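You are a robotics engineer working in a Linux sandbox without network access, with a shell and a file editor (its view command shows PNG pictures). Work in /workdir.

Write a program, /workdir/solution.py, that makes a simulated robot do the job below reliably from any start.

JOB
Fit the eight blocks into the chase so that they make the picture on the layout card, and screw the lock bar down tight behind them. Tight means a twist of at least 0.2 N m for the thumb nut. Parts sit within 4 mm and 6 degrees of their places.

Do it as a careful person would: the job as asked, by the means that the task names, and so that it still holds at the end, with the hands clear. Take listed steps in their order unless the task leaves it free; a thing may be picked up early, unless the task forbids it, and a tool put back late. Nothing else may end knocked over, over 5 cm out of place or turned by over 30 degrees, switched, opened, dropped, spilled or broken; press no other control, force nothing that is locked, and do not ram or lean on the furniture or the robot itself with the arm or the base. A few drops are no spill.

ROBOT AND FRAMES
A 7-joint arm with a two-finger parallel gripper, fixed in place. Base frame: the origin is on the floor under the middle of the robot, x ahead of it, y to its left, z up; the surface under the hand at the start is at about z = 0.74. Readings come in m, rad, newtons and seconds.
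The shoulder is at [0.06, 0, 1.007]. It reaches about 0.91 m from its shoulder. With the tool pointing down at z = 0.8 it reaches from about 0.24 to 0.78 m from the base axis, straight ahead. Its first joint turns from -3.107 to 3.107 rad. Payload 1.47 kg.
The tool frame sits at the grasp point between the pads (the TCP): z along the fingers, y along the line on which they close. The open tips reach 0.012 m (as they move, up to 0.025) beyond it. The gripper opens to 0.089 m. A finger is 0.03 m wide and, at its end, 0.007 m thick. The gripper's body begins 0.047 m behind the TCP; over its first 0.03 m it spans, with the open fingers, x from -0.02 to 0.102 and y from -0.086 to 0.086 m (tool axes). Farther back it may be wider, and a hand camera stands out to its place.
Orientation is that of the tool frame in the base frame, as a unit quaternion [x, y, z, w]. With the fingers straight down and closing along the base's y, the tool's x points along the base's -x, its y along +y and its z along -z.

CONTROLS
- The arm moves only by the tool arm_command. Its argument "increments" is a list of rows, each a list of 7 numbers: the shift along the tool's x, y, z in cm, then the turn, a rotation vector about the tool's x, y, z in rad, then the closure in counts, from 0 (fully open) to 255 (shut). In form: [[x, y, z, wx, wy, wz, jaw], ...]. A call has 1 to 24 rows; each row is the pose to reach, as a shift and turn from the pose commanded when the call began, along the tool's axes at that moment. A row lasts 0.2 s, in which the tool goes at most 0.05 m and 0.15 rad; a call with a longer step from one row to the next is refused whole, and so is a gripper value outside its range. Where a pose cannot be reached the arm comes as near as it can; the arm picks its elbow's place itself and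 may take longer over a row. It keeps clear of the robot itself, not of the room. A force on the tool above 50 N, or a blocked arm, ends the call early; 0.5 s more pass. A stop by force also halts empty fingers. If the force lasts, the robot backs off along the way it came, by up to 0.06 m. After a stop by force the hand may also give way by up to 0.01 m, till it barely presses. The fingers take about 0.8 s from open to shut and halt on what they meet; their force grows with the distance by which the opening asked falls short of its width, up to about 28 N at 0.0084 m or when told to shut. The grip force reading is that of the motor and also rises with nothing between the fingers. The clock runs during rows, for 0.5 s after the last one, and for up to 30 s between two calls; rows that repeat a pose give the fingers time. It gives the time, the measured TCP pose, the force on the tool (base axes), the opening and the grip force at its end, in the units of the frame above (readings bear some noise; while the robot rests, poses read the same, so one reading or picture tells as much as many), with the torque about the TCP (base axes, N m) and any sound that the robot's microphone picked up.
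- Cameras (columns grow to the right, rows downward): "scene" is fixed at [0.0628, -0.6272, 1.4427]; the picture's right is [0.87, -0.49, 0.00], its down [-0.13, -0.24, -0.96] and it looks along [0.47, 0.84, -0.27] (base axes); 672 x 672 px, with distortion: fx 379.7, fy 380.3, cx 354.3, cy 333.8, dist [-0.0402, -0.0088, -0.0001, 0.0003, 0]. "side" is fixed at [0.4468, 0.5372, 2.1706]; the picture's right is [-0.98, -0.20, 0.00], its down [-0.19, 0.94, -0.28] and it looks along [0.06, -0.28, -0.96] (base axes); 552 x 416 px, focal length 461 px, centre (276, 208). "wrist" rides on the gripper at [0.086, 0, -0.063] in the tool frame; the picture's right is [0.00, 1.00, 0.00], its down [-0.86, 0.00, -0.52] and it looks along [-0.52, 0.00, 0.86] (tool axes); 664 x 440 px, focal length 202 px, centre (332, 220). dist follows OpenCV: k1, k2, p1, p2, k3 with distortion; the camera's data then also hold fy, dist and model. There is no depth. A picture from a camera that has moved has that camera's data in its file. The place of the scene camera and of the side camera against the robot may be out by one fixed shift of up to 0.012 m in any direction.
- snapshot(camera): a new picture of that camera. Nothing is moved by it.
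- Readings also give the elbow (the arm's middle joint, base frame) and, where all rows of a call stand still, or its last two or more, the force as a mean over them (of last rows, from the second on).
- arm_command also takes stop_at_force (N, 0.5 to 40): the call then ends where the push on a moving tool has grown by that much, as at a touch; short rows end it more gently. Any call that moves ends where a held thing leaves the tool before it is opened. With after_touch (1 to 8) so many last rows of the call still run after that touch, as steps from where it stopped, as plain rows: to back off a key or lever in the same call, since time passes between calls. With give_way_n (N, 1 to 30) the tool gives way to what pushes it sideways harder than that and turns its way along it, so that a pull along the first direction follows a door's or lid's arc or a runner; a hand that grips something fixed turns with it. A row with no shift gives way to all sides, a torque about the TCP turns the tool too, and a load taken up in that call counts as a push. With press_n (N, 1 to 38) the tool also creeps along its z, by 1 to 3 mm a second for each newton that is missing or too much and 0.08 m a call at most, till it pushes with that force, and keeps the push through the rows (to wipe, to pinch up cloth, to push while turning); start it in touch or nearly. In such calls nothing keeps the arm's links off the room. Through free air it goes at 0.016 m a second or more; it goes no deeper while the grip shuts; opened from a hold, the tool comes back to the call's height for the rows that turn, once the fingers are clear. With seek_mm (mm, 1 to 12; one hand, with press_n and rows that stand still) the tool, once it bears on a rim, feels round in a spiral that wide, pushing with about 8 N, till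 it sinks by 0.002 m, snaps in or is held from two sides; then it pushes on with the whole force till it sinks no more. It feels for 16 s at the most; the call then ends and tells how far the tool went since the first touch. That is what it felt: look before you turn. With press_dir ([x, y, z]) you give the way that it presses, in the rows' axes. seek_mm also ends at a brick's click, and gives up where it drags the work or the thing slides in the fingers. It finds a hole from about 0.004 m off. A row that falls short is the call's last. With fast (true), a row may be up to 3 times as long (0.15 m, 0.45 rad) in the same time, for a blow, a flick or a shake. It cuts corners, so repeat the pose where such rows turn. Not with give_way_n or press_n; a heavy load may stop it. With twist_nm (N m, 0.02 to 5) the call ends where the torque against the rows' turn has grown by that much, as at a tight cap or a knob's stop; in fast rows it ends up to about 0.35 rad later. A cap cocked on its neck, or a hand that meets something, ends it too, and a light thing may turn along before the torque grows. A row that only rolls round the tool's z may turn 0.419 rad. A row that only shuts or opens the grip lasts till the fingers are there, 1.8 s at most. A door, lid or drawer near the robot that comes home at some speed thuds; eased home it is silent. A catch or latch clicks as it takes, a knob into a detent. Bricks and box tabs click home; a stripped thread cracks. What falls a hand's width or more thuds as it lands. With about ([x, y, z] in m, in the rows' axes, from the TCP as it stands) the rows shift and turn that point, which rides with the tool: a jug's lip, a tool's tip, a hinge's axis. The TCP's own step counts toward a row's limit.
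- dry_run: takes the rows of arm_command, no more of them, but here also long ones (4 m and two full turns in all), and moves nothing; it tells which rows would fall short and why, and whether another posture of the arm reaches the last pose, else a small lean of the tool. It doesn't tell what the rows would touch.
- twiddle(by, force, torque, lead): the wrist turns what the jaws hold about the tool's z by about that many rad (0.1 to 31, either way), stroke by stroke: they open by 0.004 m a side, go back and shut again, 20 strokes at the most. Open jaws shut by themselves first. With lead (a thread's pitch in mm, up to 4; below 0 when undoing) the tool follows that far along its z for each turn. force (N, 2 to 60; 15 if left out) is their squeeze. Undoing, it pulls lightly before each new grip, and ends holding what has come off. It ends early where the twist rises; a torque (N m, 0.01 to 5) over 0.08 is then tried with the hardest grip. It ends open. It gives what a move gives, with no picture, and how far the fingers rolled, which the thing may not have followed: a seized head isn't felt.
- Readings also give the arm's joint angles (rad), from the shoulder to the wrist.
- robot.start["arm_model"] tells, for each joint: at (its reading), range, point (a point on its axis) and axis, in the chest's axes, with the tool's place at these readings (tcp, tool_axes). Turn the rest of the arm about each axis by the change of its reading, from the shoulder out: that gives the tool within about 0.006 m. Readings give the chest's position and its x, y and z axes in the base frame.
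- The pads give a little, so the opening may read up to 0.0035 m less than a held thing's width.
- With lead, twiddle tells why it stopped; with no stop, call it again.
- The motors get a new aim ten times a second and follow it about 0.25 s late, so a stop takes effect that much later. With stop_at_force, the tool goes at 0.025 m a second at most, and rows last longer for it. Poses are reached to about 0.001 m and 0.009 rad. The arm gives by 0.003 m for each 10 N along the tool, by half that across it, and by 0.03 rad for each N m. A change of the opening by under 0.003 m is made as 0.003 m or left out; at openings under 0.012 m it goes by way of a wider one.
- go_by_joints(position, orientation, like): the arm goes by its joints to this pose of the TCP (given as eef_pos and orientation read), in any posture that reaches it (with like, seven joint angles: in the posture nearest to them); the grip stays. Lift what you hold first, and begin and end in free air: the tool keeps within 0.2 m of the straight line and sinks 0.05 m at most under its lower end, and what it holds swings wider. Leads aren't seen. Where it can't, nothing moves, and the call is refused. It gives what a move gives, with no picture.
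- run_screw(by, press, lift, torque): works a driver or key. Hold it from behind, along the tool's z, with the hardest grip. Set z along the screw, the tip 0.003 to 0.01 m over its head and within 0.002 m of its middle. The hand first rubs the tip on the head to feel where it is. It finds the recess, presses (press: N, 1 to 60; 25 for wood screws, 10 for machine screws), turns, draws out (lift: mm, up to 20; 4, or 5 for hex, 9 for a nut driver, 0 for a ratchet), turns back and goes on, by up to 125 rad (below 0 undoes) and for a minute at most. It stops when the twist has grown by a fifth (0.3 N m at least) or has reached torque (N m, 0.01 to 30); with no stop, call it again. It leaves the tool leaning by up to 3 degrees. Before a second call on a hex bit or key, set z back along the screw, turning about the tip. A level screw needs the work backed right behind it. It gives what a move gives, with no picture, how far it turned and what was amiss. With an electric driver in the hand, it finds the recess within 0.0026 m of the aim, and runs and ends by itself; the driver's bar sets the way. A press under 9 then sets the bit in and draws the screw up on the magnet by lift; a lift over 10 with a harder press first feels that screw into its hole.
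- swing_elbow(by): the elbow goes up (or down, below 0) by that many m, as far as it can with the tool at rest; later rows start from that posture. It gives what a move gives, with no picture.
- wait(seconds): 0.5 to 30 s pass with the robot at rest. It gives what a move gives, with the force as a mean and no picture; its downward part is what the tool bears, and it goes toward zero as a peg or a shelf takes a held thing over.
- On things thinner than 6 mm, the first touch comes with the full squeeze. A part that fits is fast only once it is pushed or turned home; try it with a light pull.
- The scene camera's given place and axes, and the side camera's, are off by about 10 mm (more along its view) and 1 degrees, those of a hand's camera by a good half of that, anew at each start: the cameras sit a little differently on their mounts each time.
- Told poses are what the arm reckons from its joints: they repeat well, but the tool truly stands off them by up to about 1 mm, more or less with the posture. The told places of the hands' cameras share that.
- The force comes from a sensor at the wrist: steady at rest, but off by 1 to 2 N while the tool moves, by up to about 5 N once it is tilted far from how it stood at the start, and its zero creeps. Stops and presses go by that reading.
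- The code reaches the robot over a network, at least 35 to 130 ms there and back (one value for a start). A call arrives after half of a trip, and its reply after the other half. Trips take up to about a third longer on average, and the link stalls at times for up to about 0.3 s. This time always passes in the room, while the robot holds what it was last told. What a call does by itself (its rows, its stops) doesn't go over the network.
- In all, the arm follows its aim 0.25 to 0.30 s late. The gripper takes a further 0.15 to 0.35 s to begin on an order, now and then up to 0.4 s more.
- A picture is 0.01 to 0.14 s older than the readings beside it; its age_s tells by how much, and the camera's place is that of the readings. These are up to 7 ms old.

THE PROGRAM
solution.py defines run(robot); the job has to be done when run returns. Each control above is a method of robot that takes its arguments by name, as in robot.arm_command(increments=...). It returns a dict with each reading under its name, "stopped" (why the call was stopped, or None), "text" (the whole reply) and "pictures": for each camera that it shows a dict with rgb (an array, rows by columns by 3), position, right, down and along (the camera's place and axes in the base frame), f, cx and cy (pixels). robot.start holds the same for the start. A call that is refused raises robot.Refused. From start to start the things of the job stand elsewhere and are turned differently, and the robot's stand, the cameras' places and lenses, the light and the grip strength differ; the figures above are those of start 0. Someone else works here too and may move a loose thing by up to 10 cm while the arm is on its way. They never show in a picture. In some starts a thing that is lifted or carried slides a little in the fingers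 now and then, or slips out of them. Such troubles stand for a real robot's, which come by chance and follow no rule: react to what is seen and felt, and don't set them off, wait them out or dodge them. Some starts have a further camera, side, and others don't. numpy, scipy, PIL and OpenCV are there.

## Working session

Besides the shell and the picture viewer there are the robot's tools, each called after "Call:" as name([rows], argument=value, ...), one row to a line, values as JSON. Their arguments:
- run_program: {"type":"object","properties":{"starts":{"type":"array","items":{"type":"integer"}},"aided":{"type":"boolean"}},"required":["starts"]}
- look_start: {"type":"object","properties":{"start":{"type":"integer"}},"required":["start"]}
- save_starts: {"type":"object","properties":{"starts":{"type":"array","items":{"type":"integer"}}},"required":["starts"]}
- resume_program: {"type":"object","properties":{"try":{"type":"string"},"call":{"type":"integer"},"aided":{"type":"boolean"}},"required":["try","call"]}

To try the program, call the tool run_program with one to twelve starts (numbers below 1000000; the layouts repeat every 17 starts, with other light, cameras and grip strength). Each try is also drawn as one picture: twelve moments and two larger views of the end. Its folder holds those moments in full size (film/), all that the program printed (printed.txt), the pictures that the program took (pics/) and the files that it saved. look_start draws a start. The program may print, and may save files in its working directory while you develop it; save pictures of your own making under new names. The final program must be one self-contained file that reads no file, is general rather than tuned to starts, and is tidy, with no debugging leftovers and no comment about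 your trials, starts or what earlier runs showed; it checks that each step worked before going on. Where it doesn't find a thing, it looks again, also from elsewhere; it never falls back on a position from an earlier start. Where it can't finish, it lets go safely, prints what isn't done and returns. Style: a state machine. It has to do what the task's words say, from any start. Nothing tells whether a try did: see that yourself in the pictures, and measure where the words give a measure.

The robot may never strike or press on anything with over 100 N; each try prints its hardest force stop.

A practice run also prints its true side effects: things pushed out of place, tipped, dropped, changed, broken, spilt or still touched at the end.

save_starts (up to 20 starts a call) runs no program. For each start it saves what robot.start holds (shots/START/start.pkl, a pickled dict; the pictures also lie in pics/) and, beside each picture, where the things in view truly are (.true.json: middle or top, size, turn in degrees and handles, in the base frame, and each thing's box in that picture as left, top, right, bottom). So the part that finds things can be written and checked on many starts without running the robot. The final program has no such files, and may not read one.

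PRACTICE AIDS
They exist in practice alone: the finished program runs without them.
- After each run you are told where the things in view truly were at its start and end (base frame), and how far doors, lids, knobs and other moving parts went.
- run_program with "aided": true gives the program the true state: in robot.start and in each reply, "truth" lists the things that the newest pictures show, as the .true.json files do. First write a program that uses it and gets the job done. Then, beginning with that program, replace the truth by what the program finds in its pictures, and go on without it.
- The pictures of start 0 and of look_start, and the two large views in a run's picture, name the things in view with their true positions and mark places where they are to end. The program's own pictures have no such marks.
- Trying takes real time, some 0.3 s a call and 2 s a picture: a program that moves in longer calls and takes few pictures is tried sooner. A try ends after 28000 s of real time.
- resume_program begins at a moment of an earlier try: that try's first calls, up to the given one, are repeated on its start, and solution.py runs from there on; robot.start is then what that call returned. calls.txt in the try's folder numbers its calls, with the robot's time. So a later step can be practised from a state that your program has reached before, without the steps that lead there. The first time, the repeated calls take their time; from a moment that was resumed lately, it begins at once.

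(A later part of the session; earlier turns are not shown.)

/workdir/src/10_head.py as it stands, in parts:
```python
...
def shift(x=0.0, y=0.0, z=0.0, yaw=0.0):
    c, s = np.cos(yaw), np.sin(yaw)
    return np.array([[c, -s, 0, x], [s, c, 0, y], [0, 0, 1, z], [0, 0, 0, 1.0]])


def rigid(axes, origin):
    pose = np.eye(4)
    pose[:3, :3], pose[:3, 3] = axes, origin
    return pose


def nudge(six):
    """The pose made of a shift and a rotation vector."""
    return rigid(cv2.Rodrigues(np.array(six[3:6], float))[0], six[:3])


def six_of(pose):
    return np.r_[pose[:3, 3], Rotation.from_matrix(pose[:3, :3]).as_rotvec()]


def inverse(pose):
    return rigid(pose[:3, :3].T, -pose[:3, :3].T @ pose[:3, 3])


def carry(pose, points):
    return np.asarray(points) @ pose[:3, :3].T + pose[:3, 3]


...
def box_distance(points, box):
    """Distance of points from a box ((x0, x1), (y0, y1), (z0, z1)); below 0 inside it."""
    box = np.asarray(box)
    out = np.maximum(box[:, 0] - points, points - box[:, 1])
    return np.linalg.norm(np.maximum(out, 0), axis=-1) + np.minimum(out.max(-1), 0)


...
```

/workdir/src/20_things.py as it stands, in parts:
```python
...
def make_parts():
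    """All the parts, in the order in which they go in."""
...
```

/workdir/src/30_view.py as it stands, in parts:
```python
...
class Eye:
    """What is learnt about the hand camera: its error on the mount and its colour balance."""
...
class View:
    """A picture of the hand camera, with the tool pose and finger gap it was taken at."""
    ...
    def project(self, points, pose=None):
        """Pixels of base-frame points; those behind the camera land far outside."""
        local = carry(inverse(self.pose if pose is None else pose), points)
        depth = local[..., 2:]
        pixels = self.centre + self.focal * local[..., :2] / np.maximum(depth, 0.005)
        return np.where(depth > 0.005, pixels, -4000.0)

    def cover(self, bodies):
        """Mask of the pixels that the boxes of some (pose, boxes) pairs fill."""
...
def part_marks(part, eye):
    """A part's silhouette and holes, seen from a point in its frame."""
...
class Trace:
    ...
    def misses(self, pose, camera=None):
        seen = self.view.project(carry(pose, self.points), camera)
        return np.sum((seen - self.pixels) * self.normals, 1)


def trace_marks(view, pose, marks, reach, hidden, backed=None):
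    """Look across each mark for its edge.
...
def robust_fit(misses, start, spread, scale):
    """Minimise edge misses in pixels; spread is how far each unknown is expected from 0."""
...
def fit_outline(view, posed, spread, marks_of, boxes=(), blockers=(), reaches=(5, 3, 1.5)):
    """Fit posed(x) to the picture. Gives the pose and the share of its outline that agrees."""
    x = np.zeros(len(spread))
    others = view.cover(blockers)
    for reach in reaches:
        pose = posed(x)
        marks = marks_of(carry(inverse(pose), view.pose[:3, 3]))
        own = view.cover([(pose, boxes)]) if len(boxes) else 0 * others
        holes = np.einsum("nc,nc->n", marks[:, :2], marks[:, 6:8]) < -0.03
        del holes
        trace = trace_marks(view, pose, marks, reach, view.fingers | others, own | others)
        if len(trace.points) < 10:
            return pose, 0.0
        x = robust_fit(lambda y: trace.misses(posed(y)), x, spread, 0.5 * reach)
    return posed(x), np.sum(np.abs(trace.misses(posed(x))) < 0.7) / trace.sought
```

View /workdir/view/m_side1.png

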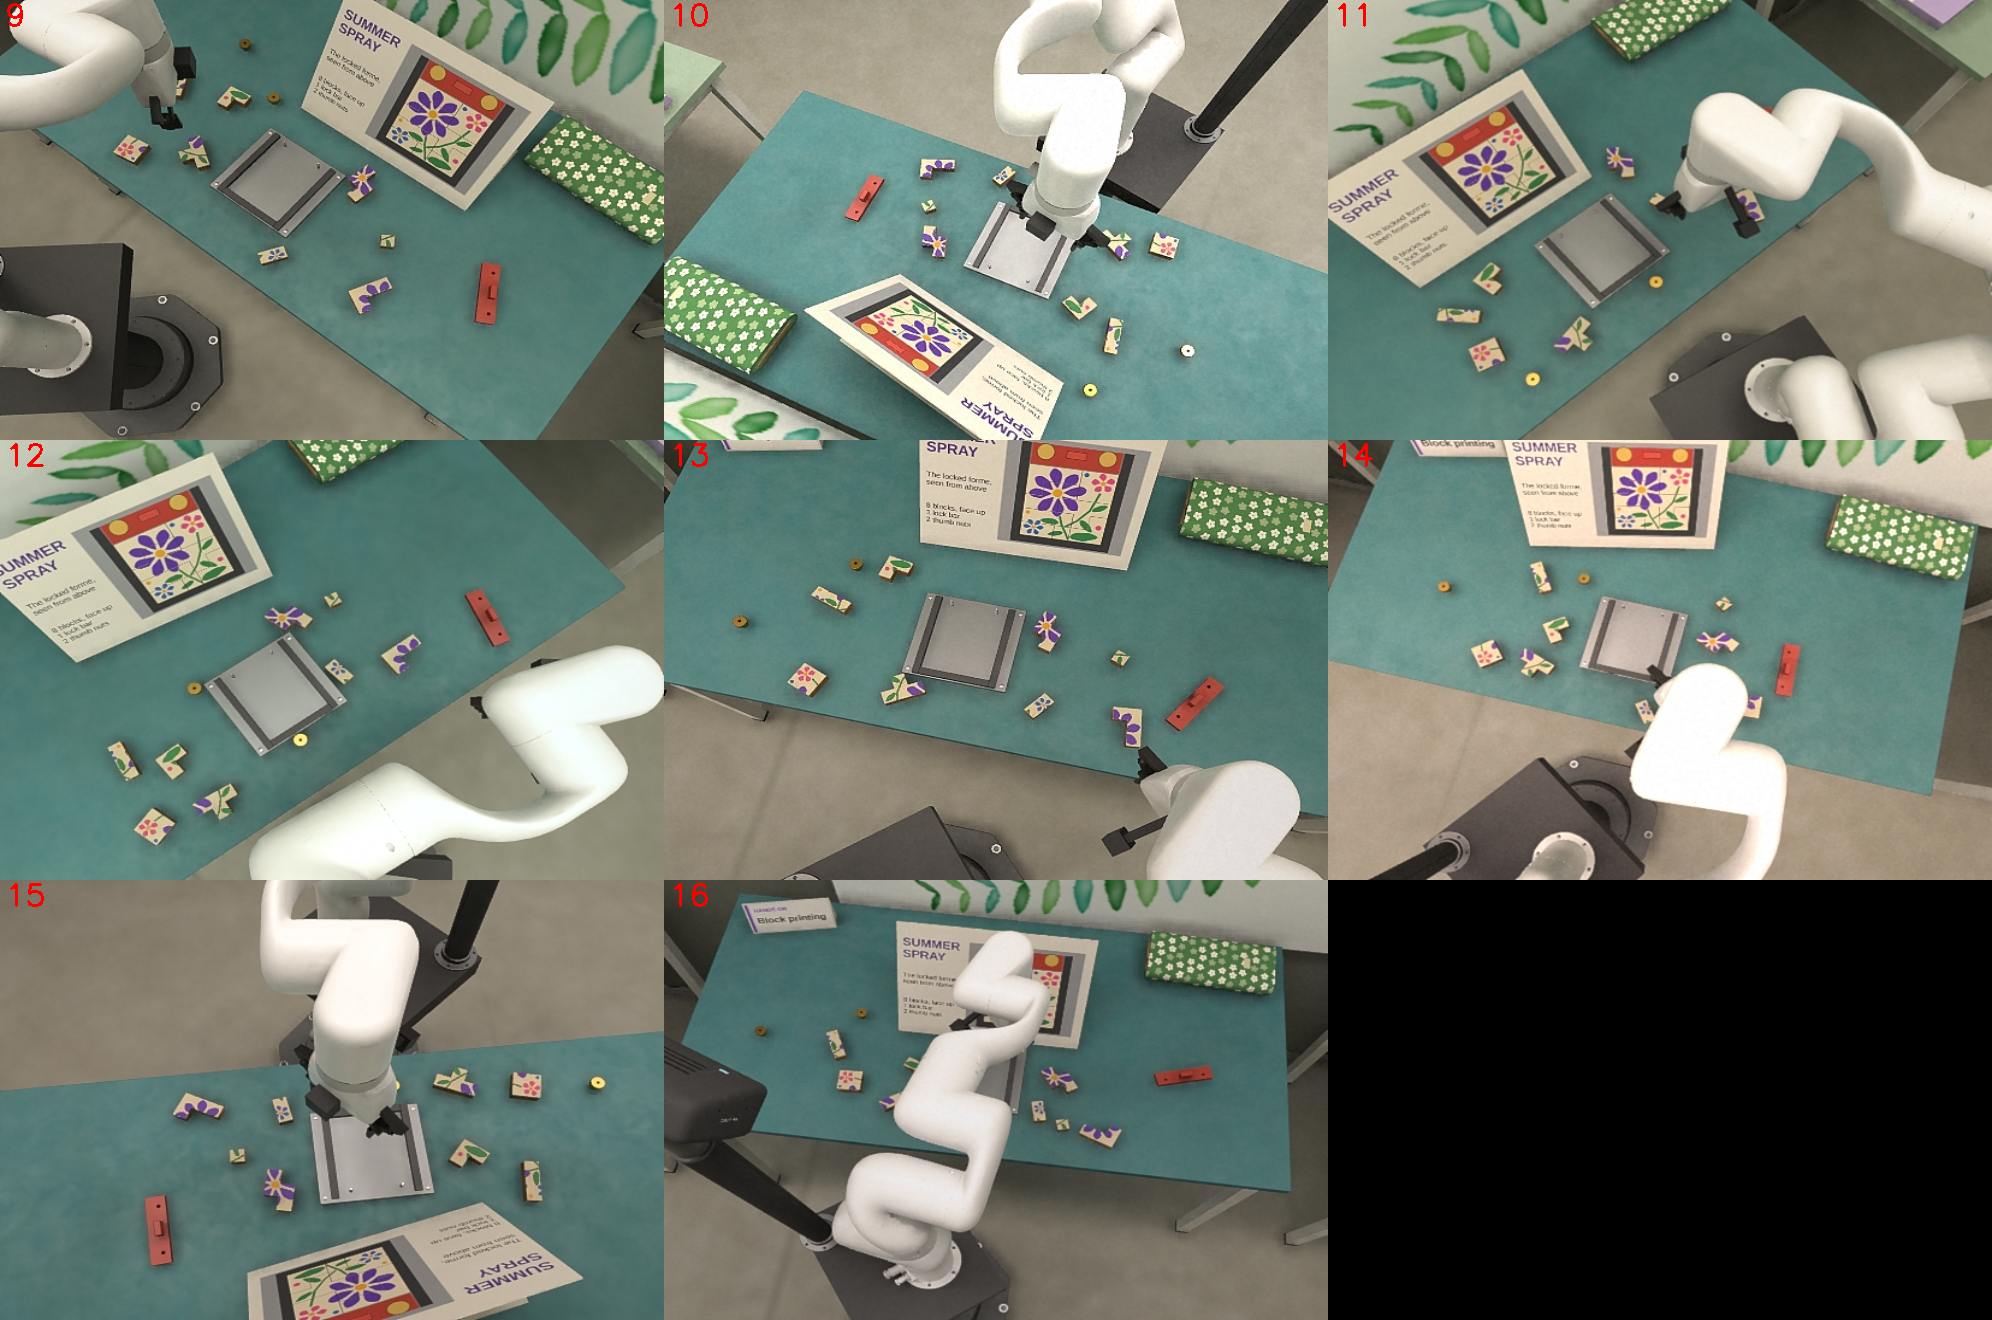

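```bash
cd /workdir; python3 - <<'E'
import pickle,numpy as np
for r in ['004_start1','006_start1']:
    L=pickle.load(open(f'runs/{r}/log.pkl','rb'))
    for i,l in enumerate(L): print(r,i,l['tag'],np.round(l['p'],3),l['gap'])
E
python3 - <<'E'
import json,glob,numpy as np
for s in range(17):
    T={}
    for f in sorted(glob.glob(f'/workdir/shots/{s}/pics/*.true.json')):
        for t in json.load(open(f))['things']:
            T[(t['name'],tuple(t['centre']))]=t
    print(s,' '.join(f"{k[0].split()[0][:4]}:{np.hypot(k[1][0]-.06,k[1][1]):.2f}" for k in T), len(glob.glob(f'/workdir/shots/{s}/pics/*side.png')))
E
```

```text
004_start1 0  [0.436 0.055 0.95 ] 0.0888
004_start1 1 chase [0.496 0.055 0.87 ] 0.0888
004_start1 2 chase [0.515 0.056 0.815] 0.0888
004_start1 3 chase [0.454 0.055 0.815] 0.0888
004_start1 4 chase [0.468 0.106 0.87 ] 0.0888
004_start1 5 chase [0.478 0.122 0.815] 0.0888
004_start1 6 chase [0.446 0.072 0.815] 0.0888
004_start1 7 chase [0.468 0.005 0.871] 0.0888
004_start1 8 chase [ 0.479 -0.011  0.814] 0.0888
004_start1 9 chase [0.446 0.039 0.816] 0.0888
004_start1 10 card [ 0.535 -0.015  0.95 ] 0.0888
004_start1 11 card [ 0.565 -0.034  0.9  ] 0.0888
004_start1 12 lock bar [ 0.561 -0.436  0.827] 0.0888
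004_start1 13 lock bar [ 0.546 -0.421  0.8  ] 0.0888
004_start1 14 lock bar [ 0.492 -0.38   0.8  ] 0.0888
004_start1 15 hook block [ 0.43  -0.321  0.831] 0.0888
004_start1 16 small square block [ 0.63  -0.249  0.829] 0.0888
004_start1 17 short block [ 0.444 -0.181  0.83 ] 0.0888
004_start1 18 zigzag block [ 0.548 -0.132  0.83 ] 0.0888
004_start1 19 branch block [0.323 0.2   0.829] 0.0888
004_start1 20 corner block [0.46  0.267 0.83 ] 0.0888
004_start1 21 long block [0.461 0.375 0.83 ] 0.0888
004_start1 22 large square block [0.336 0.421 0.83 ] 0.0888
004_start1 23 thumb nut [0.562 0.507 0.829] 0.0888
004_start1 24 thumb nut [0.547 0.494 0.801] 0.0888
004_start1 25 thumb nut [0.494 0.447 0.799] 0.0888
004_start1 26 thumb nut [0.377 0.519 0.83 ] 0.0888
004_start1 27 thumb nut [0.365 0.504 0.8  ] 0.0888
004_start1 28 thumb nut [0.326 0.446 0.8  ] 0.0888
006_start1 0 large square block top [0.308 0.361 0.84 ] 0.0888
006_start1 1 large square block low [0.313 0.411 0.786] 0.0888
006_start1 2 large square block top [0.34  0.383 0.84 ] 0.0888
006_start1 3 large square block low [0.291 0.397 0.785] 0.0888
006_start1 4 large square block open [0.311 0.391 0.774] 0.066
006_start1 5 large square block shut [0.311 0.391 0.774] 0.0516
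006_start1 6 large square block held [0.311 0.39  0.814] 0.0516
006_start1 7 long block open [0.431 0.35  0.769] 0.0883
006_start1 8 long block shut [0.431 0.35  0.769] 0.0775
006_start1 9 long block held [0.431 0.35  0.809] 0.0775
006_start1 10 thumb nut top [0.324 0.487 0.84 ] 0.0883
006_start1 11 thumb nut low [0.373 0.486 0.785] 0.0883
006_start1 12 thumb nut top [0.349 0.458 0.84 ] 0.0883
006_start1 13 thumb nut low [0.358 0.507 0.785] 0.0883
006_start1 14 thumb nut open [0.354 0.488 0.779] 0.04
006_start1 15 thumb nut shut [0.354 0.487 0.779] 0.026
006_start1 16 thumb nut held [0.354 0.487 0.82 ] 0.026
006_start1 17 short block top [ 0.434 -0.153  0.84 ] 0.0888
006_start1 18 short block low [ 0.389 -0.176  0.784] 0.0888
006_start1 19 short block top [ 0.398 -0.138  0.84 ] 0.0888
006_start1 20 short block low [ 0.413 -0.186  0.785] 0.0888
006_start1 21 short block open [ 0.406 -0.167  0.777] 0.04
006_start1 22 short block shut [ 0.406 -0.167  0.777] 0.0256
006_start1 23 short block held [ 0.407 -0.167  0.817] 0.0256
006_start1 24 small square block open [ 0.592 -0.233  0.777] 0.04
006_start1 25 small square block shut [ 0.592 -0.233  0.777] 0.0256
006_start1 26 small square block held [ 0.591 -0.233  0.817] 0.0256
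006_start1 27 lock bar top [ 0.56  -0.414  0.84 ] 0.0888
006_start1 28 lock bar low [ 0.51  -0.408  0.785] 0.0888
006_start1 29 lock bar top [ 0.539 -0.381  0.84 ] 0.0888
006_start1 30 lock bar low [ 0.524 -0.429  0.785] 0.0888
006_start1 31 lock bar open [ 0.527 -0.414  0.78 ] 0.0464
006_start1 32 lock bar shut [ 0.527 -0.413  0.78 ] 0.012
006_start1 33 lock bar held [ 0.527 -0.413  0.822] 0.012
0 hook:0.55 larg:0.47 zigz:0.61 bran:0.41 long:0.63 corn:0.56 shor:0.54 smal:0.69 lock:0.77 thum:0.68 thum:0.57 layo:0.78 1
1 hook:0.45 larg:0.46 zigz:0.47 bran:0.29 long:0.51 corn:0.44 shor:0.39 smal:0.58 lock:0.62 thum:0.57 thum:0.67 layo:0.69 1
2 hook:0.52 larg:0.49 zigz:0.58 bran:0.41 long:0.60 corn:0.56 shor:0.45 smal:0.63 lock:0.68 thum:0.49 thum:0.67 1
3 hook:0.43 larg:0.52 zigz:0.59 bran:0.43 long:0.59 corn:0.48 shor:0.32 smal:0.35 lock:0.62 thum:0.67 thum:0.63 1
4 hook:0.54 larg:0.52 zigz:0.71 bran:0.42 long:0.60 corn:0.58 shor:0.45 smal:0.52 lock:0.64 thum:0.68 thum:0.67 1
5 hook:0.54 larg:0.57 zigz:0.61 bran:0.49 long:0.70 corn:0.69 shor:0.42 smal:0.59 lock:0.69 thum:0.78 thum:0.52 1
6 hook:0.51 larg:0.54 zigz:0.54 bran:0.46 long:0.68 corn:0.55 shor:0.39 smal:0.60 lock:0.64 thum:0.64 thum:0.79 1
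7 hook:0.53 larg:0.38 zigz:0.61 bran:0.29 long:0.46 corn:0.43 shor:0.48 smal:0.56 lock:0.67 thum:0.54 thum:0.63 1
8 hook:0.58 larg:0.45 zigz:0.69 bran:0.49 long:0.59 corn:0.68 shor:0.60 smal:0.66 lock:0.71 thum:0.73 thum:0.69 1
9 hook:0.58 larg:0.45 zigz:0.66 bran:0.48 long:0.64 corn:0.64 shor:0.43 smal:0.64 lock:0.79 thum:0.69 thum:0.79 1
10 hook:0.42 larg:0.33 zigz:0.50 bran:0.31 long:0.53 corn:0.47 shor:0.28 smal:0.47 lock:0.60 thum:0.65 thum:0.57 layo:0.69 1
11 hook:0.40 larg:0.54 zigz:0.59 bran:0.38 long:0.62 corn:0.59 shor:0.46 smal:0.56 lock:0.64 thum:0.32 thum:0.45 1
12 hook:0.52 larg:0.42 zigz:0.62 bran:0.34 long:0.54 corn:0.46 shor:0.48 smal:0.64 lock:0.64 thum:0.36 thum:0.55 1
13 hook:0.52 larg:0.55 zigz:0.63 bran:0.48 long:0.71 corn:0.75 shor:0.47 smal:0.63 lock:0.64 thum:0.73 thum:0.78 1
14 hook:0.51 larg:0.51 zigz:0.60 bran:0.46 long:0.68 corn:0.54 shor:0.38 smal:0.70 lock:0.65 thum:0.67 thum:0.71 1
15 hook:0.47 larg:0.48 zigz:0.57 bran:0.39 long:0.63 corn:0.54 shor:0.41 smal:0.52 lock:0.71 thum:0.58 thum:0.35 layo:0.74 1
16 hook:0.47 larg:0.48 zigz:0.53 bran:0.39 long:0.60 corn:0.50 shor:0.43 smal:0.43 lock:0.73 thum:0.72 thum:0.67 layo:0.68 1
```

```bash
cd /workdir; python3 - <<'E'
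import re
s=open('src/30_view.py').read()
s=s.replace("""        holes = np.einsum("nc,nc->n", marks[:, :2], marks[:, 6:8]) < -0.03
        del holes
""","")
open('src/30_view.py','w').write(s)
E
cat > dev/lib.py <<'E'
import glob,pickle,sys,os,time
exec(compile(''.join(open(f).read() for f in sorted(glob.glob('/workdir/src/*.py'))),'/workdir/build.py','exec'))
open('/workdir/build.py','w').write(''.join(open(f).read() for f in sorted(glob.glob('/workdir/src/*.py'))))
np.set_printoptions(suppress=True,linewidth=180,precision=3)
def old_views(run,eye):
    L=pickle.load(open(f'/workdir/runs/{run}/log.pkl','rb'));out=[]
    for l in L:
        v=View(l['pic'],rigid(l['R'],l['p']),l['gap'],eye);v.tag=l['tag'];v.truth=l['truth'];v.q=l['q'];out.append(v)
    return out
def eye1():
    e=Eye();g=pickle.load(open('/workdir/dev/g1.pkl','rb'));e.mount=nudge([g['c%d'%i] for i in range(6)]);return e
def grid(ims,cols):
    ims=list(ims)
    while len(ims)%cols: ims.append(ims[0]*0)
    return np.vstack([np.hstack(ims[i:i+cols]) for i in range(0,len(ims),cols)])
def save(name,rgb): cv2.imwrite('/workdir/view/'+name,np.uint8(np.clip(rgb,0,255))[:,:,::-1])
E
cat > dev/m5.py <<'E'
from lib import *
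eye=eye1();V=old_views('004_start1',eye)
for v in V[:16]: print(v.tag,np.round(v.q,2))
parts={p.name:p for p in make_parts()}
res=0.125*MM;N=int(130*MM/res);mos=np.zeros((N,N,3));P={}
for v in V[15:23]:
    p=parts[v.tag];t=[t for t in v.truth if t['name']==v.tag][0]
    out=[]
    for k in range(4):
        p0=shift(*t['centre'][:2],0.74,np.radians(t['yaw'])+k*np.pi/2)
        pose,sc=fit_outline(v,lambda x:p0@shift(x[0],x[1],0,x[2]),[.01,.01,.2],lambda e:part_marks(p,e),p.boxes)
        out.append((sc,k,pose))
    print(v.tag,[round(o[0],2) for o in out])
    pose=out[0][2];P[v.tag]=pose
    print(six_of(inverse(shift(*t['centre'][:2],0.74,np.radians(t['yaw'])))@pose)*1000)
    X,Y=np.meshgrid((np.arange(N)+.5)*res-65*MM,130*MM-(np.arange(N)+.5)*res)
    L=carry(inverse(p.home),np.stack([X,Y,X*0+23*MM],-1))
    m=np.min([box_distance(L*[1,1,0.5],b) for b in p.boxes],0)<1e-4
    px=np.float32(v.project(carry(pose,L)))
    mos[m]=cv2.remap(v.raw,px[...,0],px[...,1],cv2.INTER_CUBIC)[m]
pickle.dump(P,open('/workdir/dev/poses1.pkl','wb'))
np.save('/workdir/dev/mos.npy',mos)
for i in range(0,131,10):
    k=int(i*MM/res)
    cv2.putText(mos,str(i-65),(k,12),0,.4,(0,0,0));cv2.putText(mos,str(130-i),(0,k),0,.4,(0,0,0))
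    for j in range(0,131,10): cv2.circle(mos,(k,int(j*MM/res)),1,(0,0,0),-1)
save('a.png',mos)
E
cd dev; python3 m5.py
```

```text
 [ 0.34 -0.29 -0.18  2.38 -0.06  1.04 -2.95]
chase [ 0.34  0.04 -0.21  2.3   0.01  0.81 -3.02]
chase [ 0.32  0.21 -0.2   2.27  0.06  0.67 -3.07]
chase [ 0.33  0.03 -0.19  2.5   0.01  0.61 -3.01]
chase [-1.2   1.19  1.75  2.26 -1.17  1.46 -3.06]
chase [-1.09  1.22  1.59  2.25 -1.28  1.38 -3.01]
chase [-1.32  1.35  1.67  2.4  -1.35  1.48 -3.06]
chase [-1.49  1.11  1.75  2.31 -1.11  1.4  -1.31]
chase [-1.46  1.16  1.59  2.31 -1.25  1.31 -1.34]
chase [-1.44  1.13  1.63  2.43 -1.23  1.28 -1.19]
card [-1.48  1.19  1.91  2.23 -1.33  1.44 -2.05]
card [-1.48  1.22  1.75  2.27 -1.54  1.29 -2.02]
lock bar [-1.36  1.38  1.49  1.15 -1.36  1.58 -2.7 ]
lock bar [-1.46  1.4   1.47  1.32 -1.38  1.51 -2.64]
lock bar [-1.7   1.38  1.51  1.69 -1.39  1.49 -2.51]
hook block [-1.94  1.33  1.63  2.03 -1.33  1.52 -2.41]
hook block [np.float64(0.78), np.float64(0.08), np.float64(0.32), 0.0]
[-0.123 -0.849  0.     0.     0.    -2.659]
small square block [np.float64(0.98), np.float64(0.98), np.float64(0.98), np.float64(0.98)]
[-0.357  0.481  0.     0.     0.    -3.905]
short block [np.float64(0.89), np.float64(0.11), np.float64(0.89), np.float64(0.11)]
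[ 0.01  -0.502  0.     0.     0.     7.88 ]
zigzag block [np.float64(0.52), np.float64(0.05), np.float64(0.52), np.float64(0.05)]
[-0.146 -0.345  0.     0.     0.    -7.679]
branch block [np.float64(0.81), np.float64(0.07), np.float64(0.3), np.float64(0.08)]
[0.348 0.374 0.    0.    0.    1.435]
corner block [np.float64(1.0), np.float64(0.5), np.float64(0.52), np.float64(0.51)]
[-0.558 -0.21   0.     0.     0.    -7.687]
long block [np.float64(0.8), np.float64(0.14), np.float64(0.8), np.float64(0.14)]
[-0.149  0.201  0.     0.     0.     6.088]
large square block [np.float64(1.0), np.float64(1.0), np.float64(1.0), np.float64(1.0)]
[-0.147  0.169  0.     0.     0.    -4.426]
```

View /workdir/view/a.png

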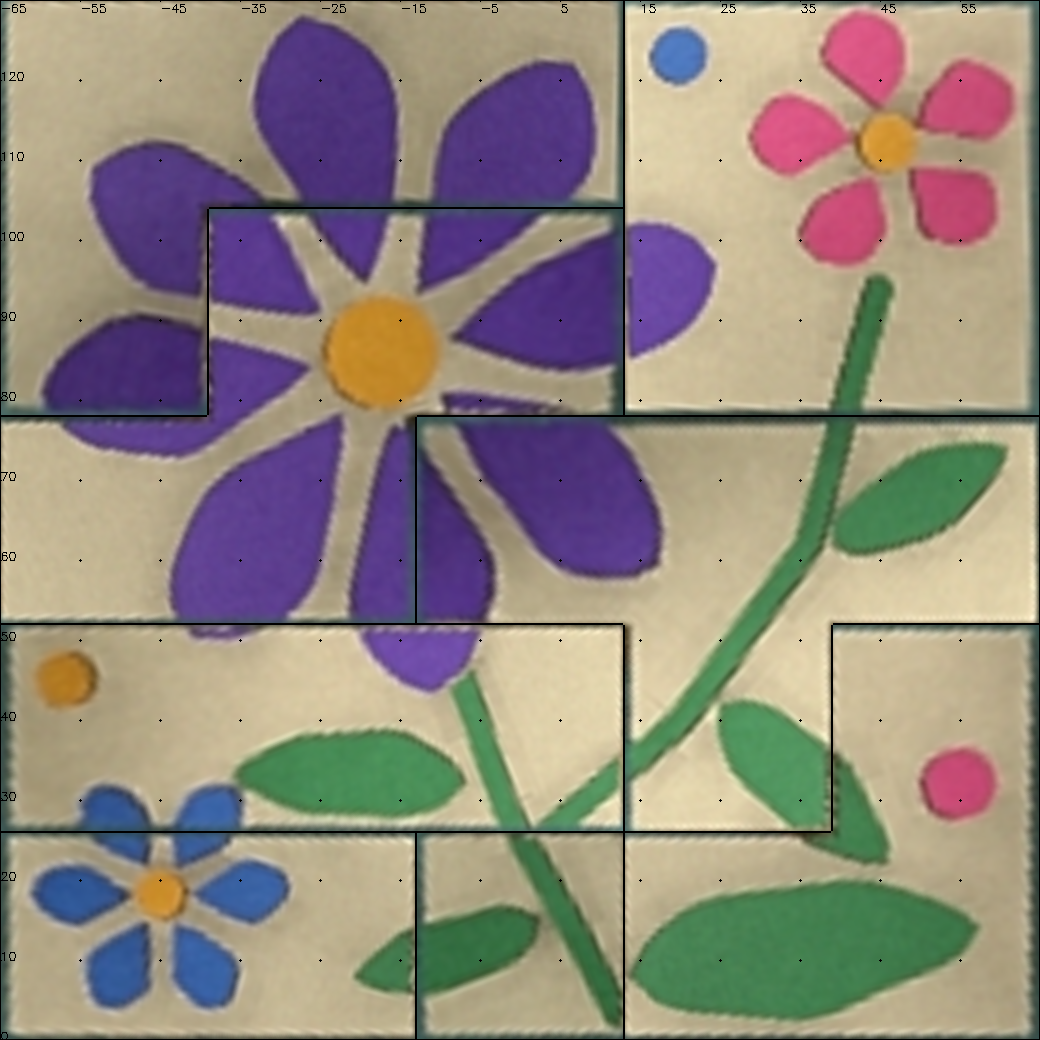

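```bash
cd /workdir; cat > dev/fitpic.py <<'E'
from lib import *
eye=eye1();V=old_views('004_start1',eye)[15:23]+[v for v in old_views('006_start1',eye) if v.tag.endswith('top') and 'block' in v.tag]
parts={p.name:p for p in make_parts()};P=pickle.load(open('poses1.pkl','rb'))
INK=dict(purple=(88,52,140),pink=(215,75,120),blue=(55,100,170),green=(62,135,80),orange=(205,140,40));CREAM=np.array((205,190,152.))
par=dict(f=[-17.3,86,14,9,43,8.8,7.2, 46,112.3,104,4.2,16.8,5,3.6, -45,18,2,4,16,3.8,3.2],
 d=[19.8,123,3.5,-56.7,45,3.5,54.8,32,4.5],
 l=[-35.5,33,-7,32.3,5.3, -20.5,7.7,2.3,14.2,4, 13.8,8,57.3,14,8.2, 25,41.5,46,22,6, 39.2,62,60.7,74,4.7],
 s=[12.3,2,.8,24,-7.2,45.5, 2,26,20,39.5,36.3,62,41,84,44.8,94.5,1.6],
 pp=[.05,.45,.8,1,.9,.6,.1], lp=[.1,.65,.9,1,.9,.65,.1])
PT=np.array([0,.25,.5,.68,.82,.93,1]);LT=np.array([0,.15,.32,.5,.68,.85,1])
keys=list(par);x0=np.concatenate([par[k] for k in keys]).astype(float)
def unpack(x):
    o={};i=0
    for k in keys:o[k]=x[i:i+len(par[k])];i+=len(par[k])
    return o
def blade(a,b,w,T,Wd):
    a,b=np.array(a),np.array(b);n=np.array([-(b-a)[1],(b-a)[0]])/np.linalg.norm(b-a)
    c=a+T[:,None]*(b-a);return np.vstack([c-w*np.array(Wd)[:,None]*n,(c+w*np.array(Wd)[:,None]*n)[::-1]])
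def disc(c,r):
    a=np.arange(12)*np.pi/6;return c+r*1.02*np.stack([np.cos(a),np.sin(a)],1)
def shapes(x):
    o=unpack(x);S=[]
    for f,ink,n in zip(o['f'].reshape(3,7),('purple','pink','blue'),(8,5,6)):
        for k in range(n):
            a=np.radians(f[2])+k*2*np.pi/n;u=np.array([np.cos(a),np.sin(a)])
            S.append((ink,blade(f[:2]+f[3]*u,f[:2]+f[4]*u,f[5],PT,o['pp'])))
        S.append(('orange',disc(f[:2],f[6])))
    for d,ink in zip(o['d'].reshape(3,3),('blue','orange','pink')):S.append((ink,disc(d[:2],d[2])))
    for l in o['l'].reshape(5,5):S.append(('green',blade(l[:2],l[2:4],l[4],LT,o['lp'])))
    s=o['s'][:-1].reshape(-1,2)
    for line in (s[:3],s[3:]):
        for a,b in zip(line,line[1:]):S.append(('green',blade(a,b,o['s'][-1],np.array([0,1.]),[1,1])))
    return S
cnt=None
def allmarks(x):
    global cnt
    S=shapes(x);out=[];c=[];i=0
    for ink,poly in S:
        ch=np.array(INK[ink])-CREAM;ch/=np.linalg.norm(ch)
        for a,b in zip(poly,np.roll(poly,-1,0)):
            l=np.linalg.norm(b-a);n=int(round(l/1.5)) if cnt is None else cnt[i];c.append(n);i+=1
            if n==0 : continue
            t=(b-a)/l;p=a+((np.arange(n)+.5)/n)[:,None]*(b-a)
            out.append(np.hstack([p*MM,np.zeros((n,1)),np.tile(np.r_[t,0,t[1],-t[0],0,ch],(n,1))]))
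    cnt=c
    return np.vstack(out)
names=list(parts)[:8];x=x0.copy()
poses=[P[v.tag.replace(' top','')].copy() for v in V]
for j,v in enumerate(V):
    p=parts[v.tag.replace(' top','')];p0=poses[j]
    poses[j],sc=fit_outline(v,lambda x:p0@shift(x[0],x[1],0,x[2]),[.01,.01,.2],lambda e:part_marks(p,e),p.boxes)
for it,reach in enumerate((3,2,1.5,1.5)):
    M=allmarks(x);obs=[]
    for v,pose in zip(V,poses):
        p=parts[v.tag.replace(' top','')];m=M.copy();m[:,:3]=carry(inverse(p.home),m[:,:3])
        ok=np.ones(len(m),bool)
        for d in ((1.5,0),(-1.5,0),(0,1.5),(0,-1.5)):
            ok&=np.min([box_distance(m[:,:3]+[d[0]*MM,d[1]*MM,.01],b) for b in p.boxes],0)<=0
        e=carry(inverse(pose),v.pose[:3,3]);z=np.where(np.sum((e-m[:,:3])*m[:,6:9],1)>0,BLOCK_TOP,RELIEF_TOP);m[:,2]=z
        tr=trace_marks(v,pose,m[ok],reach,v.fingers)
        idx=np.array([np.argmin(np.linalg.norm(m[:,:3]-q,axis=1)) for q in tr.points])
        obs.append((tr,idx,z[idx],p,pose))
    def F(x):
        M=allmarks(x);r=[]
        for tr,idx,z,p,pose in obs:
            q=carry(inverse(p.home),M[idx,:3]);q[:,2]=z;tr.points=q;r.append(tr.misses(pose))
        return np.r_[np.concatenate(r),(x-x0)/3]
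    r=least_squares(F,x,loss='soft_l1',f_scale=.3,x_scale='jac',max_nfev=8);x=r.x
    print(reach,len(r.fun),np.median(np.abs(r.fun)))
o=unpack(x)
for k in o:print(k,list(map(float,np.round(o[k],2))))
for tr,idx,z,p,pose in obs:
    y=robust_fit(lambda y:tr.misses(pose@shift(y[0],y[1],0,y[2])),np.zeros(3),[.01,.01,.2],.5);print(p.name,y*1000,np.median(np.abs(tr.misses(pose))))
mos=np.load('mos.npy')
for ink,poly in shapes(x): cv2.polylines(mos,[np.int32((poly*[1,-1]+[65,130])*8*16)],True,(255,255,255),1,cv2.LINE_8,4)
save('a.png',mos)
E
cd dev; python3 fitpic.py
```

```text
3 1680 0.2714522683501988
2 1691 0.24423226222757335
1.5 1686 0.245326042776092
1.5 1678 0.24156119812483162
f [-17.58, 85.99, 11.41, 9.57, 42.35, 8.74, 7.01, 45.74, 111.82, 101.26, 4.67, 16.62, 5.14, 3.32, -44.98, 17.98, 0.53, 4.24, 15.69, 3.76, 2.9]
d [19.87, 122.93, 3.4, -56.63, 44.98, 3.45, 54.78, 31.98, 4.42]
l [-35.01, 33.59, -6.38, 32.5, 5.5, -20.28, 7.36, 3.11, 14.64, 4.37, 12.65, 8.45, 56.79, 14.15, 8.2, 24.91, 42.05, 45.5, 22.42, 5.48, 39.28, 61.85, 60.5, 73.75, 4.71]
s [12.98, 2.32, -1.43, 28.3, -7.24, 45.12, 2.54, 25.28, 19.91, 39.54, 36.06, 61.85, 42.12, 83.83, 45.26, 95.06, 1.6]
pp [0.06, 0.56, 0.93, 0.97, 0.8, 0.51, 0.15]
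lp [0.11, 0.7, 0.93, 1.02, 0.93, 0.64, 0.13]
hook block [-0.022 -0.211 -1.017] 0.6478776433787362
small square block [ 0.073 -0.082 -1.836] 0.15392636465716938
short block [ 0.13   0.173 -3.503] 0.2787515535429238
zigzag block [ 0.124 -0.09  -0.277] 0.2550497782528719
branch block [-0.003  0.01  -0.282] 0.12891733034616915
corner block [ 0.023 -0.008  1.348] 0.2049013262195381
long block [-0.018 -0.016  1.118] 0.1791350729566904
large square block [-0.044  0.099  0.353] 0.26559916314161613
large square block [-0.204  0.026 -0.514] 0.2123276113663031
large square block [ 0.433 -0.208  0.009] 0.40223339337628994
short block [-0.624 -0.159 -2.454] 0.38361809561740834
short block [ 0.201 -0.285  4.123] 0.25041742536414613
```

View /workdir/view/a.png

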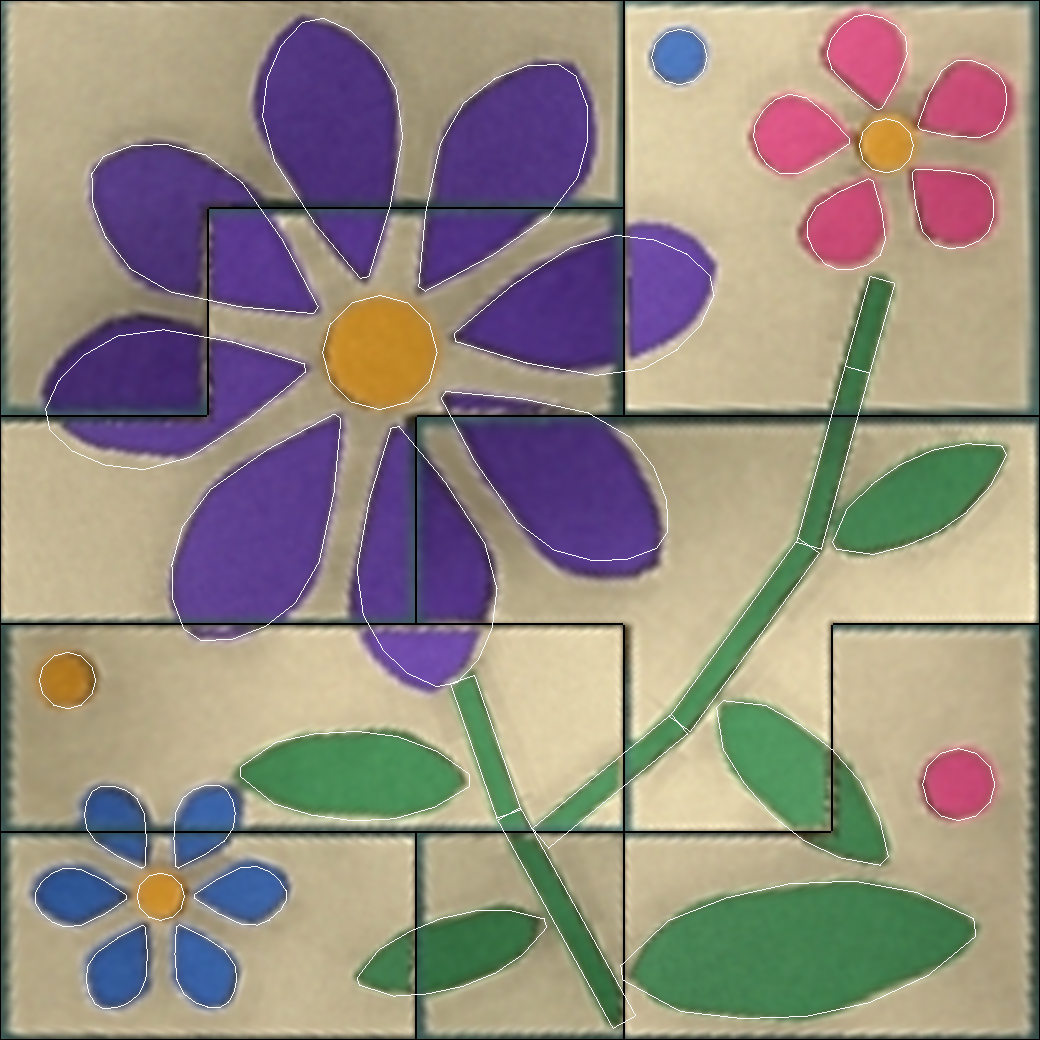

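```bash
cd /workdir/dev; python3 - <<'E'
s=open('fitpic.py').read()
s=s.replace("pp=[.05","da=[1.5,0,1,0,-4,0,-2,-4]+[0]*11, pp=[.05")
s=s.replace("o=unpack(x);S=[]","o=unpack(x);S=[];da=iter(o['da'])")
s=s.replace("a=np.radians(f[2])+k","a=np.radians(f[2]+next(da))+k").replace("-17.3,86,14","-17.5,86,11.5").replace("112.3,104","112,101").replace("18,2,4,16","18,0.5,4,16")
s=s.replace("(3,2,1.5,1.5)","(3,3,2,1.5,1.5)")
open('fitpic.py','w').write(s)
E
python3 fitpic.py
```

```text
3 1707 0.24967603806616165
3 1712 0.24047560112384853
2 1714 0.24071148799703385
1.5 1714 0.23776888792565914
1.5 1716 0.23634848863793564
f [-17.16, 85.88, 11.83, 9.65, 42.83, 8.78, 7.01, 45.82, 111.88, 101.32, 4.67, 16.75, 5.09, 3.33, -44.95, 17.94, 0.39, 4.24, 15.75, 3.74, 2.9]
d [19.87, 122.93, 3.4, -56.62, 44.98, 3.45, 54.78, 31.98, 4.42]
l [-35.01, 33.59, -6.38, 32.5, 5.5, -20.27, 7.36, 3.1, 14.64, 4.37, 12.65, 8.45, 56.79, 14.15, 8.2, 24.91, 42.05, 45.5, 22.41, 5.48, 39.28, 61.85, 60.5, 73.75, 4.71]
s [13.0, 2.32, -1.37, 28.17, -7.25, 45.12, 2.58, 25.23, 20.35, 40.07, 36.08, 61.92, 42.13, 83.83, 45.26, 95.06, 1.6]
da [2.62, -0.55, 1.17, 0.02, -3.55, -0.88, -2.38, -3.44, 1.75, 0.81, -2.35, 0.74, -2.24, 1.61, -1.47, 0.84, -0.61, 0.29, -0.63]
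pp [0.06, 0.56, 0.95, 0.98, 0.8, 0.51, 0.09]
lp [0.11, 0.7, 0.93, 1.02, 0.93, 0.64, 0.13]
hook block [ 0.024  0.031 -4.235] 0.34639097885431724
small square block [ 0.079 -0.086 -2.647] 0.16287025474678601
short block [ 0.139  0.168 -2.019] 0.24341382726030686
zigzag block [-0.087 -0.062 -5.257] 0.3912999804057491
branch block [ 0.026  0.057 -1.478] 0.17558429445106388
corner block [ 0.022 -0.008  1.352] 0.20349715947002092
long block [-0.021  0.001  0.335] 0.1809024127646441
large square block [-0.054  0.127 -1.208] 0.2324580233339095
large square block [-0.227  0.002 -1.305] 0.17948941572541868
large square block [ 0.422 -0.192 -2.145] 0.30892186856269693
short block [-0.645 -0.162 -2.093] 0.42090037187878215
short block [ 0.188 -0.285  4.55 ] 0.23619402401016554
```

View /workdir/view/a.png

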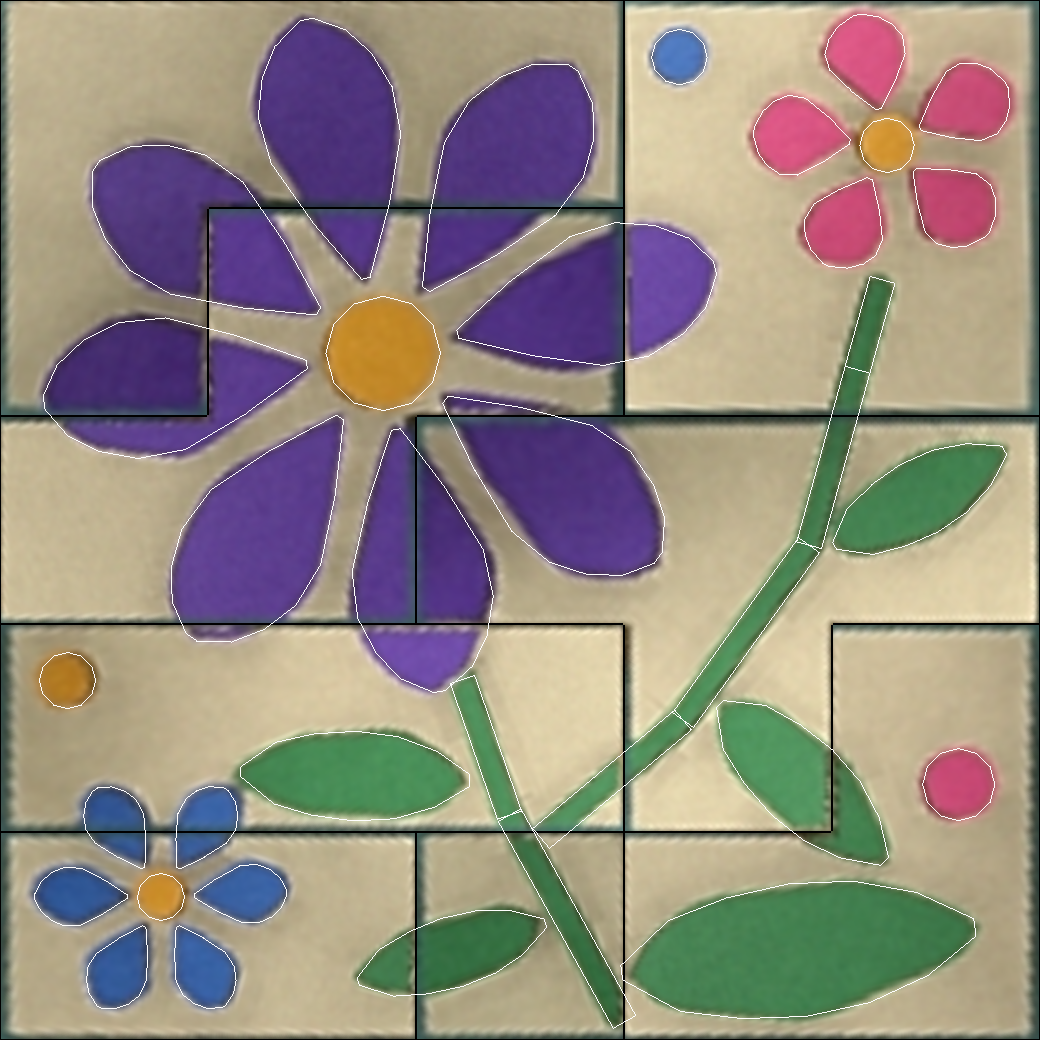

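```bash
cd /workdir/dev; python3 - <<'E'
s=open('fitpic.py').read()
head=s[:s.index("for it,reach in enumerate")]
head=head.replace("v.tag.endswith('top') and 'block' in v.tag","v.tag.split()[-1] in('top','low','open') and 'block' in v.tag").replace("v.tag.replace(' top','')","nm(v)").replace("from lib import *","from lib import *\nnm=lambda v:v.tag[:v.tag.index('block')+5]")
tail='''
n=len(x0);nv=len(V);y=np.r_[x0,22,23.5,22,0,np.zeros(3*nv)];y0=y.copy()
for it,reach in enumerate((3,3,2,1.5,1.5)):
    M=allmarks(y[:n]);obs=[]
    for j,(v,pose0) in enumerate(zip(V,poses)):
        d=y[n+4+3*j:n+7+3*j]*MM;pose=pose0@shift(d[0],d[1],0,d[2]*30)
        p=parts[nm(v)];m=M.copy();m[:,:3]=carry(inverse(p.home),m[:,:3])
        ok=np.ones(len(m),bool)
        for d in ((1.5,0),(-1.5,0),(0,1.5),(0,-1.5)):
            ok&=np.min([box_distance(m[:,:3]+[d[0]*MM,d[1]*MM,.01],b) for b in p.boxes],0)<=0
        e=carry(inverse(pose),v.pose[:3,3]);near=np.sum((e-m[:,:3])*m[:,6:9],1)>0;m[:,2]=np.where(near,y[n],y[n+1])*MM
        tr=trace_marks(v,pose,m[ok],reach,v.fingers)
        idx=np.array([np.argmin(np.linalg.norm(m[:,:3]-q,axis=1)) for q in tr.points])
        sm=part_marks(p,e)
        inked=np.min(np.linalg.norm(sm[:,None,:2]-m[None,:,:2],axis=2),1)<.003
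        q=carry(p.home,sm[:,:3])[:,:2]/MM
        for ink,poly in shapes(y[:n]): inked|=np.array([cv2.pointPolygonTest(np.float32(poly),tuple(map(float,a)),True)>-2 for a in q])
        sm=sm[~inked|(sm[:,2]==0)]
        ts=trace_marks(v,pose,sm,reach,v.fingers,v.cover([(pose,p.boxes)]))
        obs.append((tr,idx,near[idx],p,pose0,ts,ts.points.copy()))
    def F(y,split=False):
        M=allmarks(y[:n]);r=[]
        for j,(tr,idx,near,p,pose0,ts,pts) in enumerate(obs):
            d=y[n+4+3*j:n+7+3*j]*MM;pose=pose0@shift(d[0],d[1],0,d[2]*30)
            q=carry(inverse(p.home),M[idx,:3]);q[:,2]=np.where(near,y[n],y[n+1])*MM;tr.points=q;r.append(tr.misses(pose))
            ts.points=pts.copy();ts.points[:,2]=np.where(pts[:,2]>0,y[n+2],y[n+3])*MM;r.append(ts.misses(pose))
        if split: return r
        return np.r_[np.concatenate(r),(y-y0)/3]
    r=least_squares(F,y,loss='soft_l1',f_scale=.3,x_scale='jac',max_nfev=6);y=r.x
    print(reach,len(r.fun),np.median(np.abs(r.fun)),y[n:n+4])
o=unpack(y[:n])
for k in o:print(k,list(map(float,np.round(o[k],2))))
R=F(y,True)
for j,v in enumerate(V):
    top=obs[j][6][:,2]>0
    print(v.tag,y[n+4+3*j:n+7+3*j],np.round([np.median(np.abs(R[2*j])),np.median(R[2*j]),np.median(R[2*j+1][top]),np.median(R[2*j+1][~top]) if (~top).any() else 0],2))
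'''
open('fitpic2.py','w').write(head+tail)
E
python3 fitpic2.py
```

```text
3 3986 0.20131300706887761 [21.874 23.3   21.71   0.156]
3 3978 0.16503275155545005 [21.877 23.228 21.657  0.266]
2 3964 0.16208563400798714 [21.859 23.191 21.641  0.264]
1.5 3958 0.1592557929306762 [21.871 23.2   21.653  0.29 ]
1.5 3965 0.1562726527711833 [21.873 23.199 21.654  0.292]
f [-17.05, 86.12, 11.83, 9.7, 42.79, 8.74, 7.06, 45.99, 112.08, 101.19, 4.64, 16.94, 5.11, 3.48, -44.98, 17.95, 0.4, 4.22, 15.85, 3.82, 2.94]
d [19.91, 123.08, 3.44, -56.99, 45.11, 3.51, 54.83, 32.01, 4.45]
l [-35.2, 33.62, -6.38, 32.56, 5.56, -20.28, 7.29, 3.05, 14.77, 4.38, 12.23, 8.43, 56.73, 14.08, 8.17, 24.68, 42.07, 45.54, 22.51, 5.41, 39.11, 61.82, 60.31, 73.79, 4.73]
s [12.75, 2.24, -0.94, 27.35, -7.07, 45.23, 2.75, 25.0, 20.28, 40.01, 35.85, 61.77, 42.16, 83.76, 45.34, 95.16, 1.64]
da [2.67, -0.59, 1.55, 0.57, -3.12, -0.83, -3.16, -4.17, 2.2, 1.45, -2.33, 0.3, -2.62, 1.58, -1.99, 0.82, -0.77, 0.58, -0.74]
pp [0.06, 0.57, 0.96, 0.98, 0.81, 0.52, 0.07]
lp [0.12, 0.68, 0.93, 1.01, 0.96, 0.67, 0.13]
hook block [-0.057 -0.012 -0.084] [ 0.37 -0.06  0.11 -0.04]
small square block [ 0.059 -0.023  0.191] [0.13 0.01 0.02 0.14]
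short block [ 0.031  0.162 -0.025] [ 0.18  0.02 -0.04 -0.15]
zigzag block [ 0.01 -0.24 -0.11] [0.45 0.07 0.33 0.1 ]
branch block [ 0.051  0.107 -0.086] [ 0.19 -0.02  0.11  0.13]
corner block [ 0.059 -0.006  0.028] [ 0.2  -0.01  0.08  0.14]
long block [-0.184 -0.066  0.039] [0.2  0.05 0.26 0.05]
large square block [-0.024  0.016  0.024] [ 0.19 -0.    0.08  0.15]
large square block top [-0.108  0.01   0.061] [ 0.14  0.08 -0.08  0.08]
large square block low [-0.068  0.071  0.015] [ 0.17 -0.    0.01 -0.14]
large square block top [ 0.174 -0.108  0.062] [ 0.12  0.04 -0.12  0.14]
large square block low [-0.089 -0.08  -0.065] [ 0.19  0.01 -0.02 -0.11]
large square block open [ 0.193 -0.028  0.014] [ 0.22 -0.05  0.1   0.09]
long block open [-0.178 -0.111  0.03 ] [ 0.15  0.01 -0.05 -0.02]
short block top [-0.414 -0.023  0.015] [ 0.13  0.08 -0.03  0.11]
short block low [-0.137 -0.08   0.106] [ 0.17 -0.04 -0.04  0.04]
short block top [ 0.069 -0.09   0.152] [ 0.11  0.08 -0.05  0.06]
short block low [-0.119 -0.043  0.021] [ 0.21  0.05 -0.13 -0.23]
short block open [-0.2   -0.093 -0.022] [ 0.23 -0.13  0.17  0.11]
small square block open [-0.108  0.014 -0.276] [ 0.16 -0.04  0.27  0.02]
```

```bash
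cd /workdir/dev; cat > m6.py <<'E'
from lib import *
eye=eye1();V=old_views('004_start1',eye)
C=shift(.75,.082,.74,np.radians(-106))@shift(0,-.0965)
ims=[]
for v in (V[0],V[10],V[11],V[7]):
    im=v.raw.copy()
    for P in ([[-.21,0,0],[.21,0,0],[.21,.135,.265],[-.21,.135,.265],[-.21,0,0]],[[.21,.135,.265],[.21,.193,0]],[[-.21,.135,.265],[-.21,.193,0]]):
        P=np.array(P);P=np.vstack([np.linspace(a,b,30) for a,b in zip(P,P[1:])])
        for u in v.project(carry(C,P)):
            if np.abs(u).max()<2000: cv2.circle(im,tuple(np.int32(np.round(u))),1,(255,0,0),-1)
    ims.append(im)
save('a.png',grid(ims,2))
E
python3 m6.py
```

```text
(no output)
```

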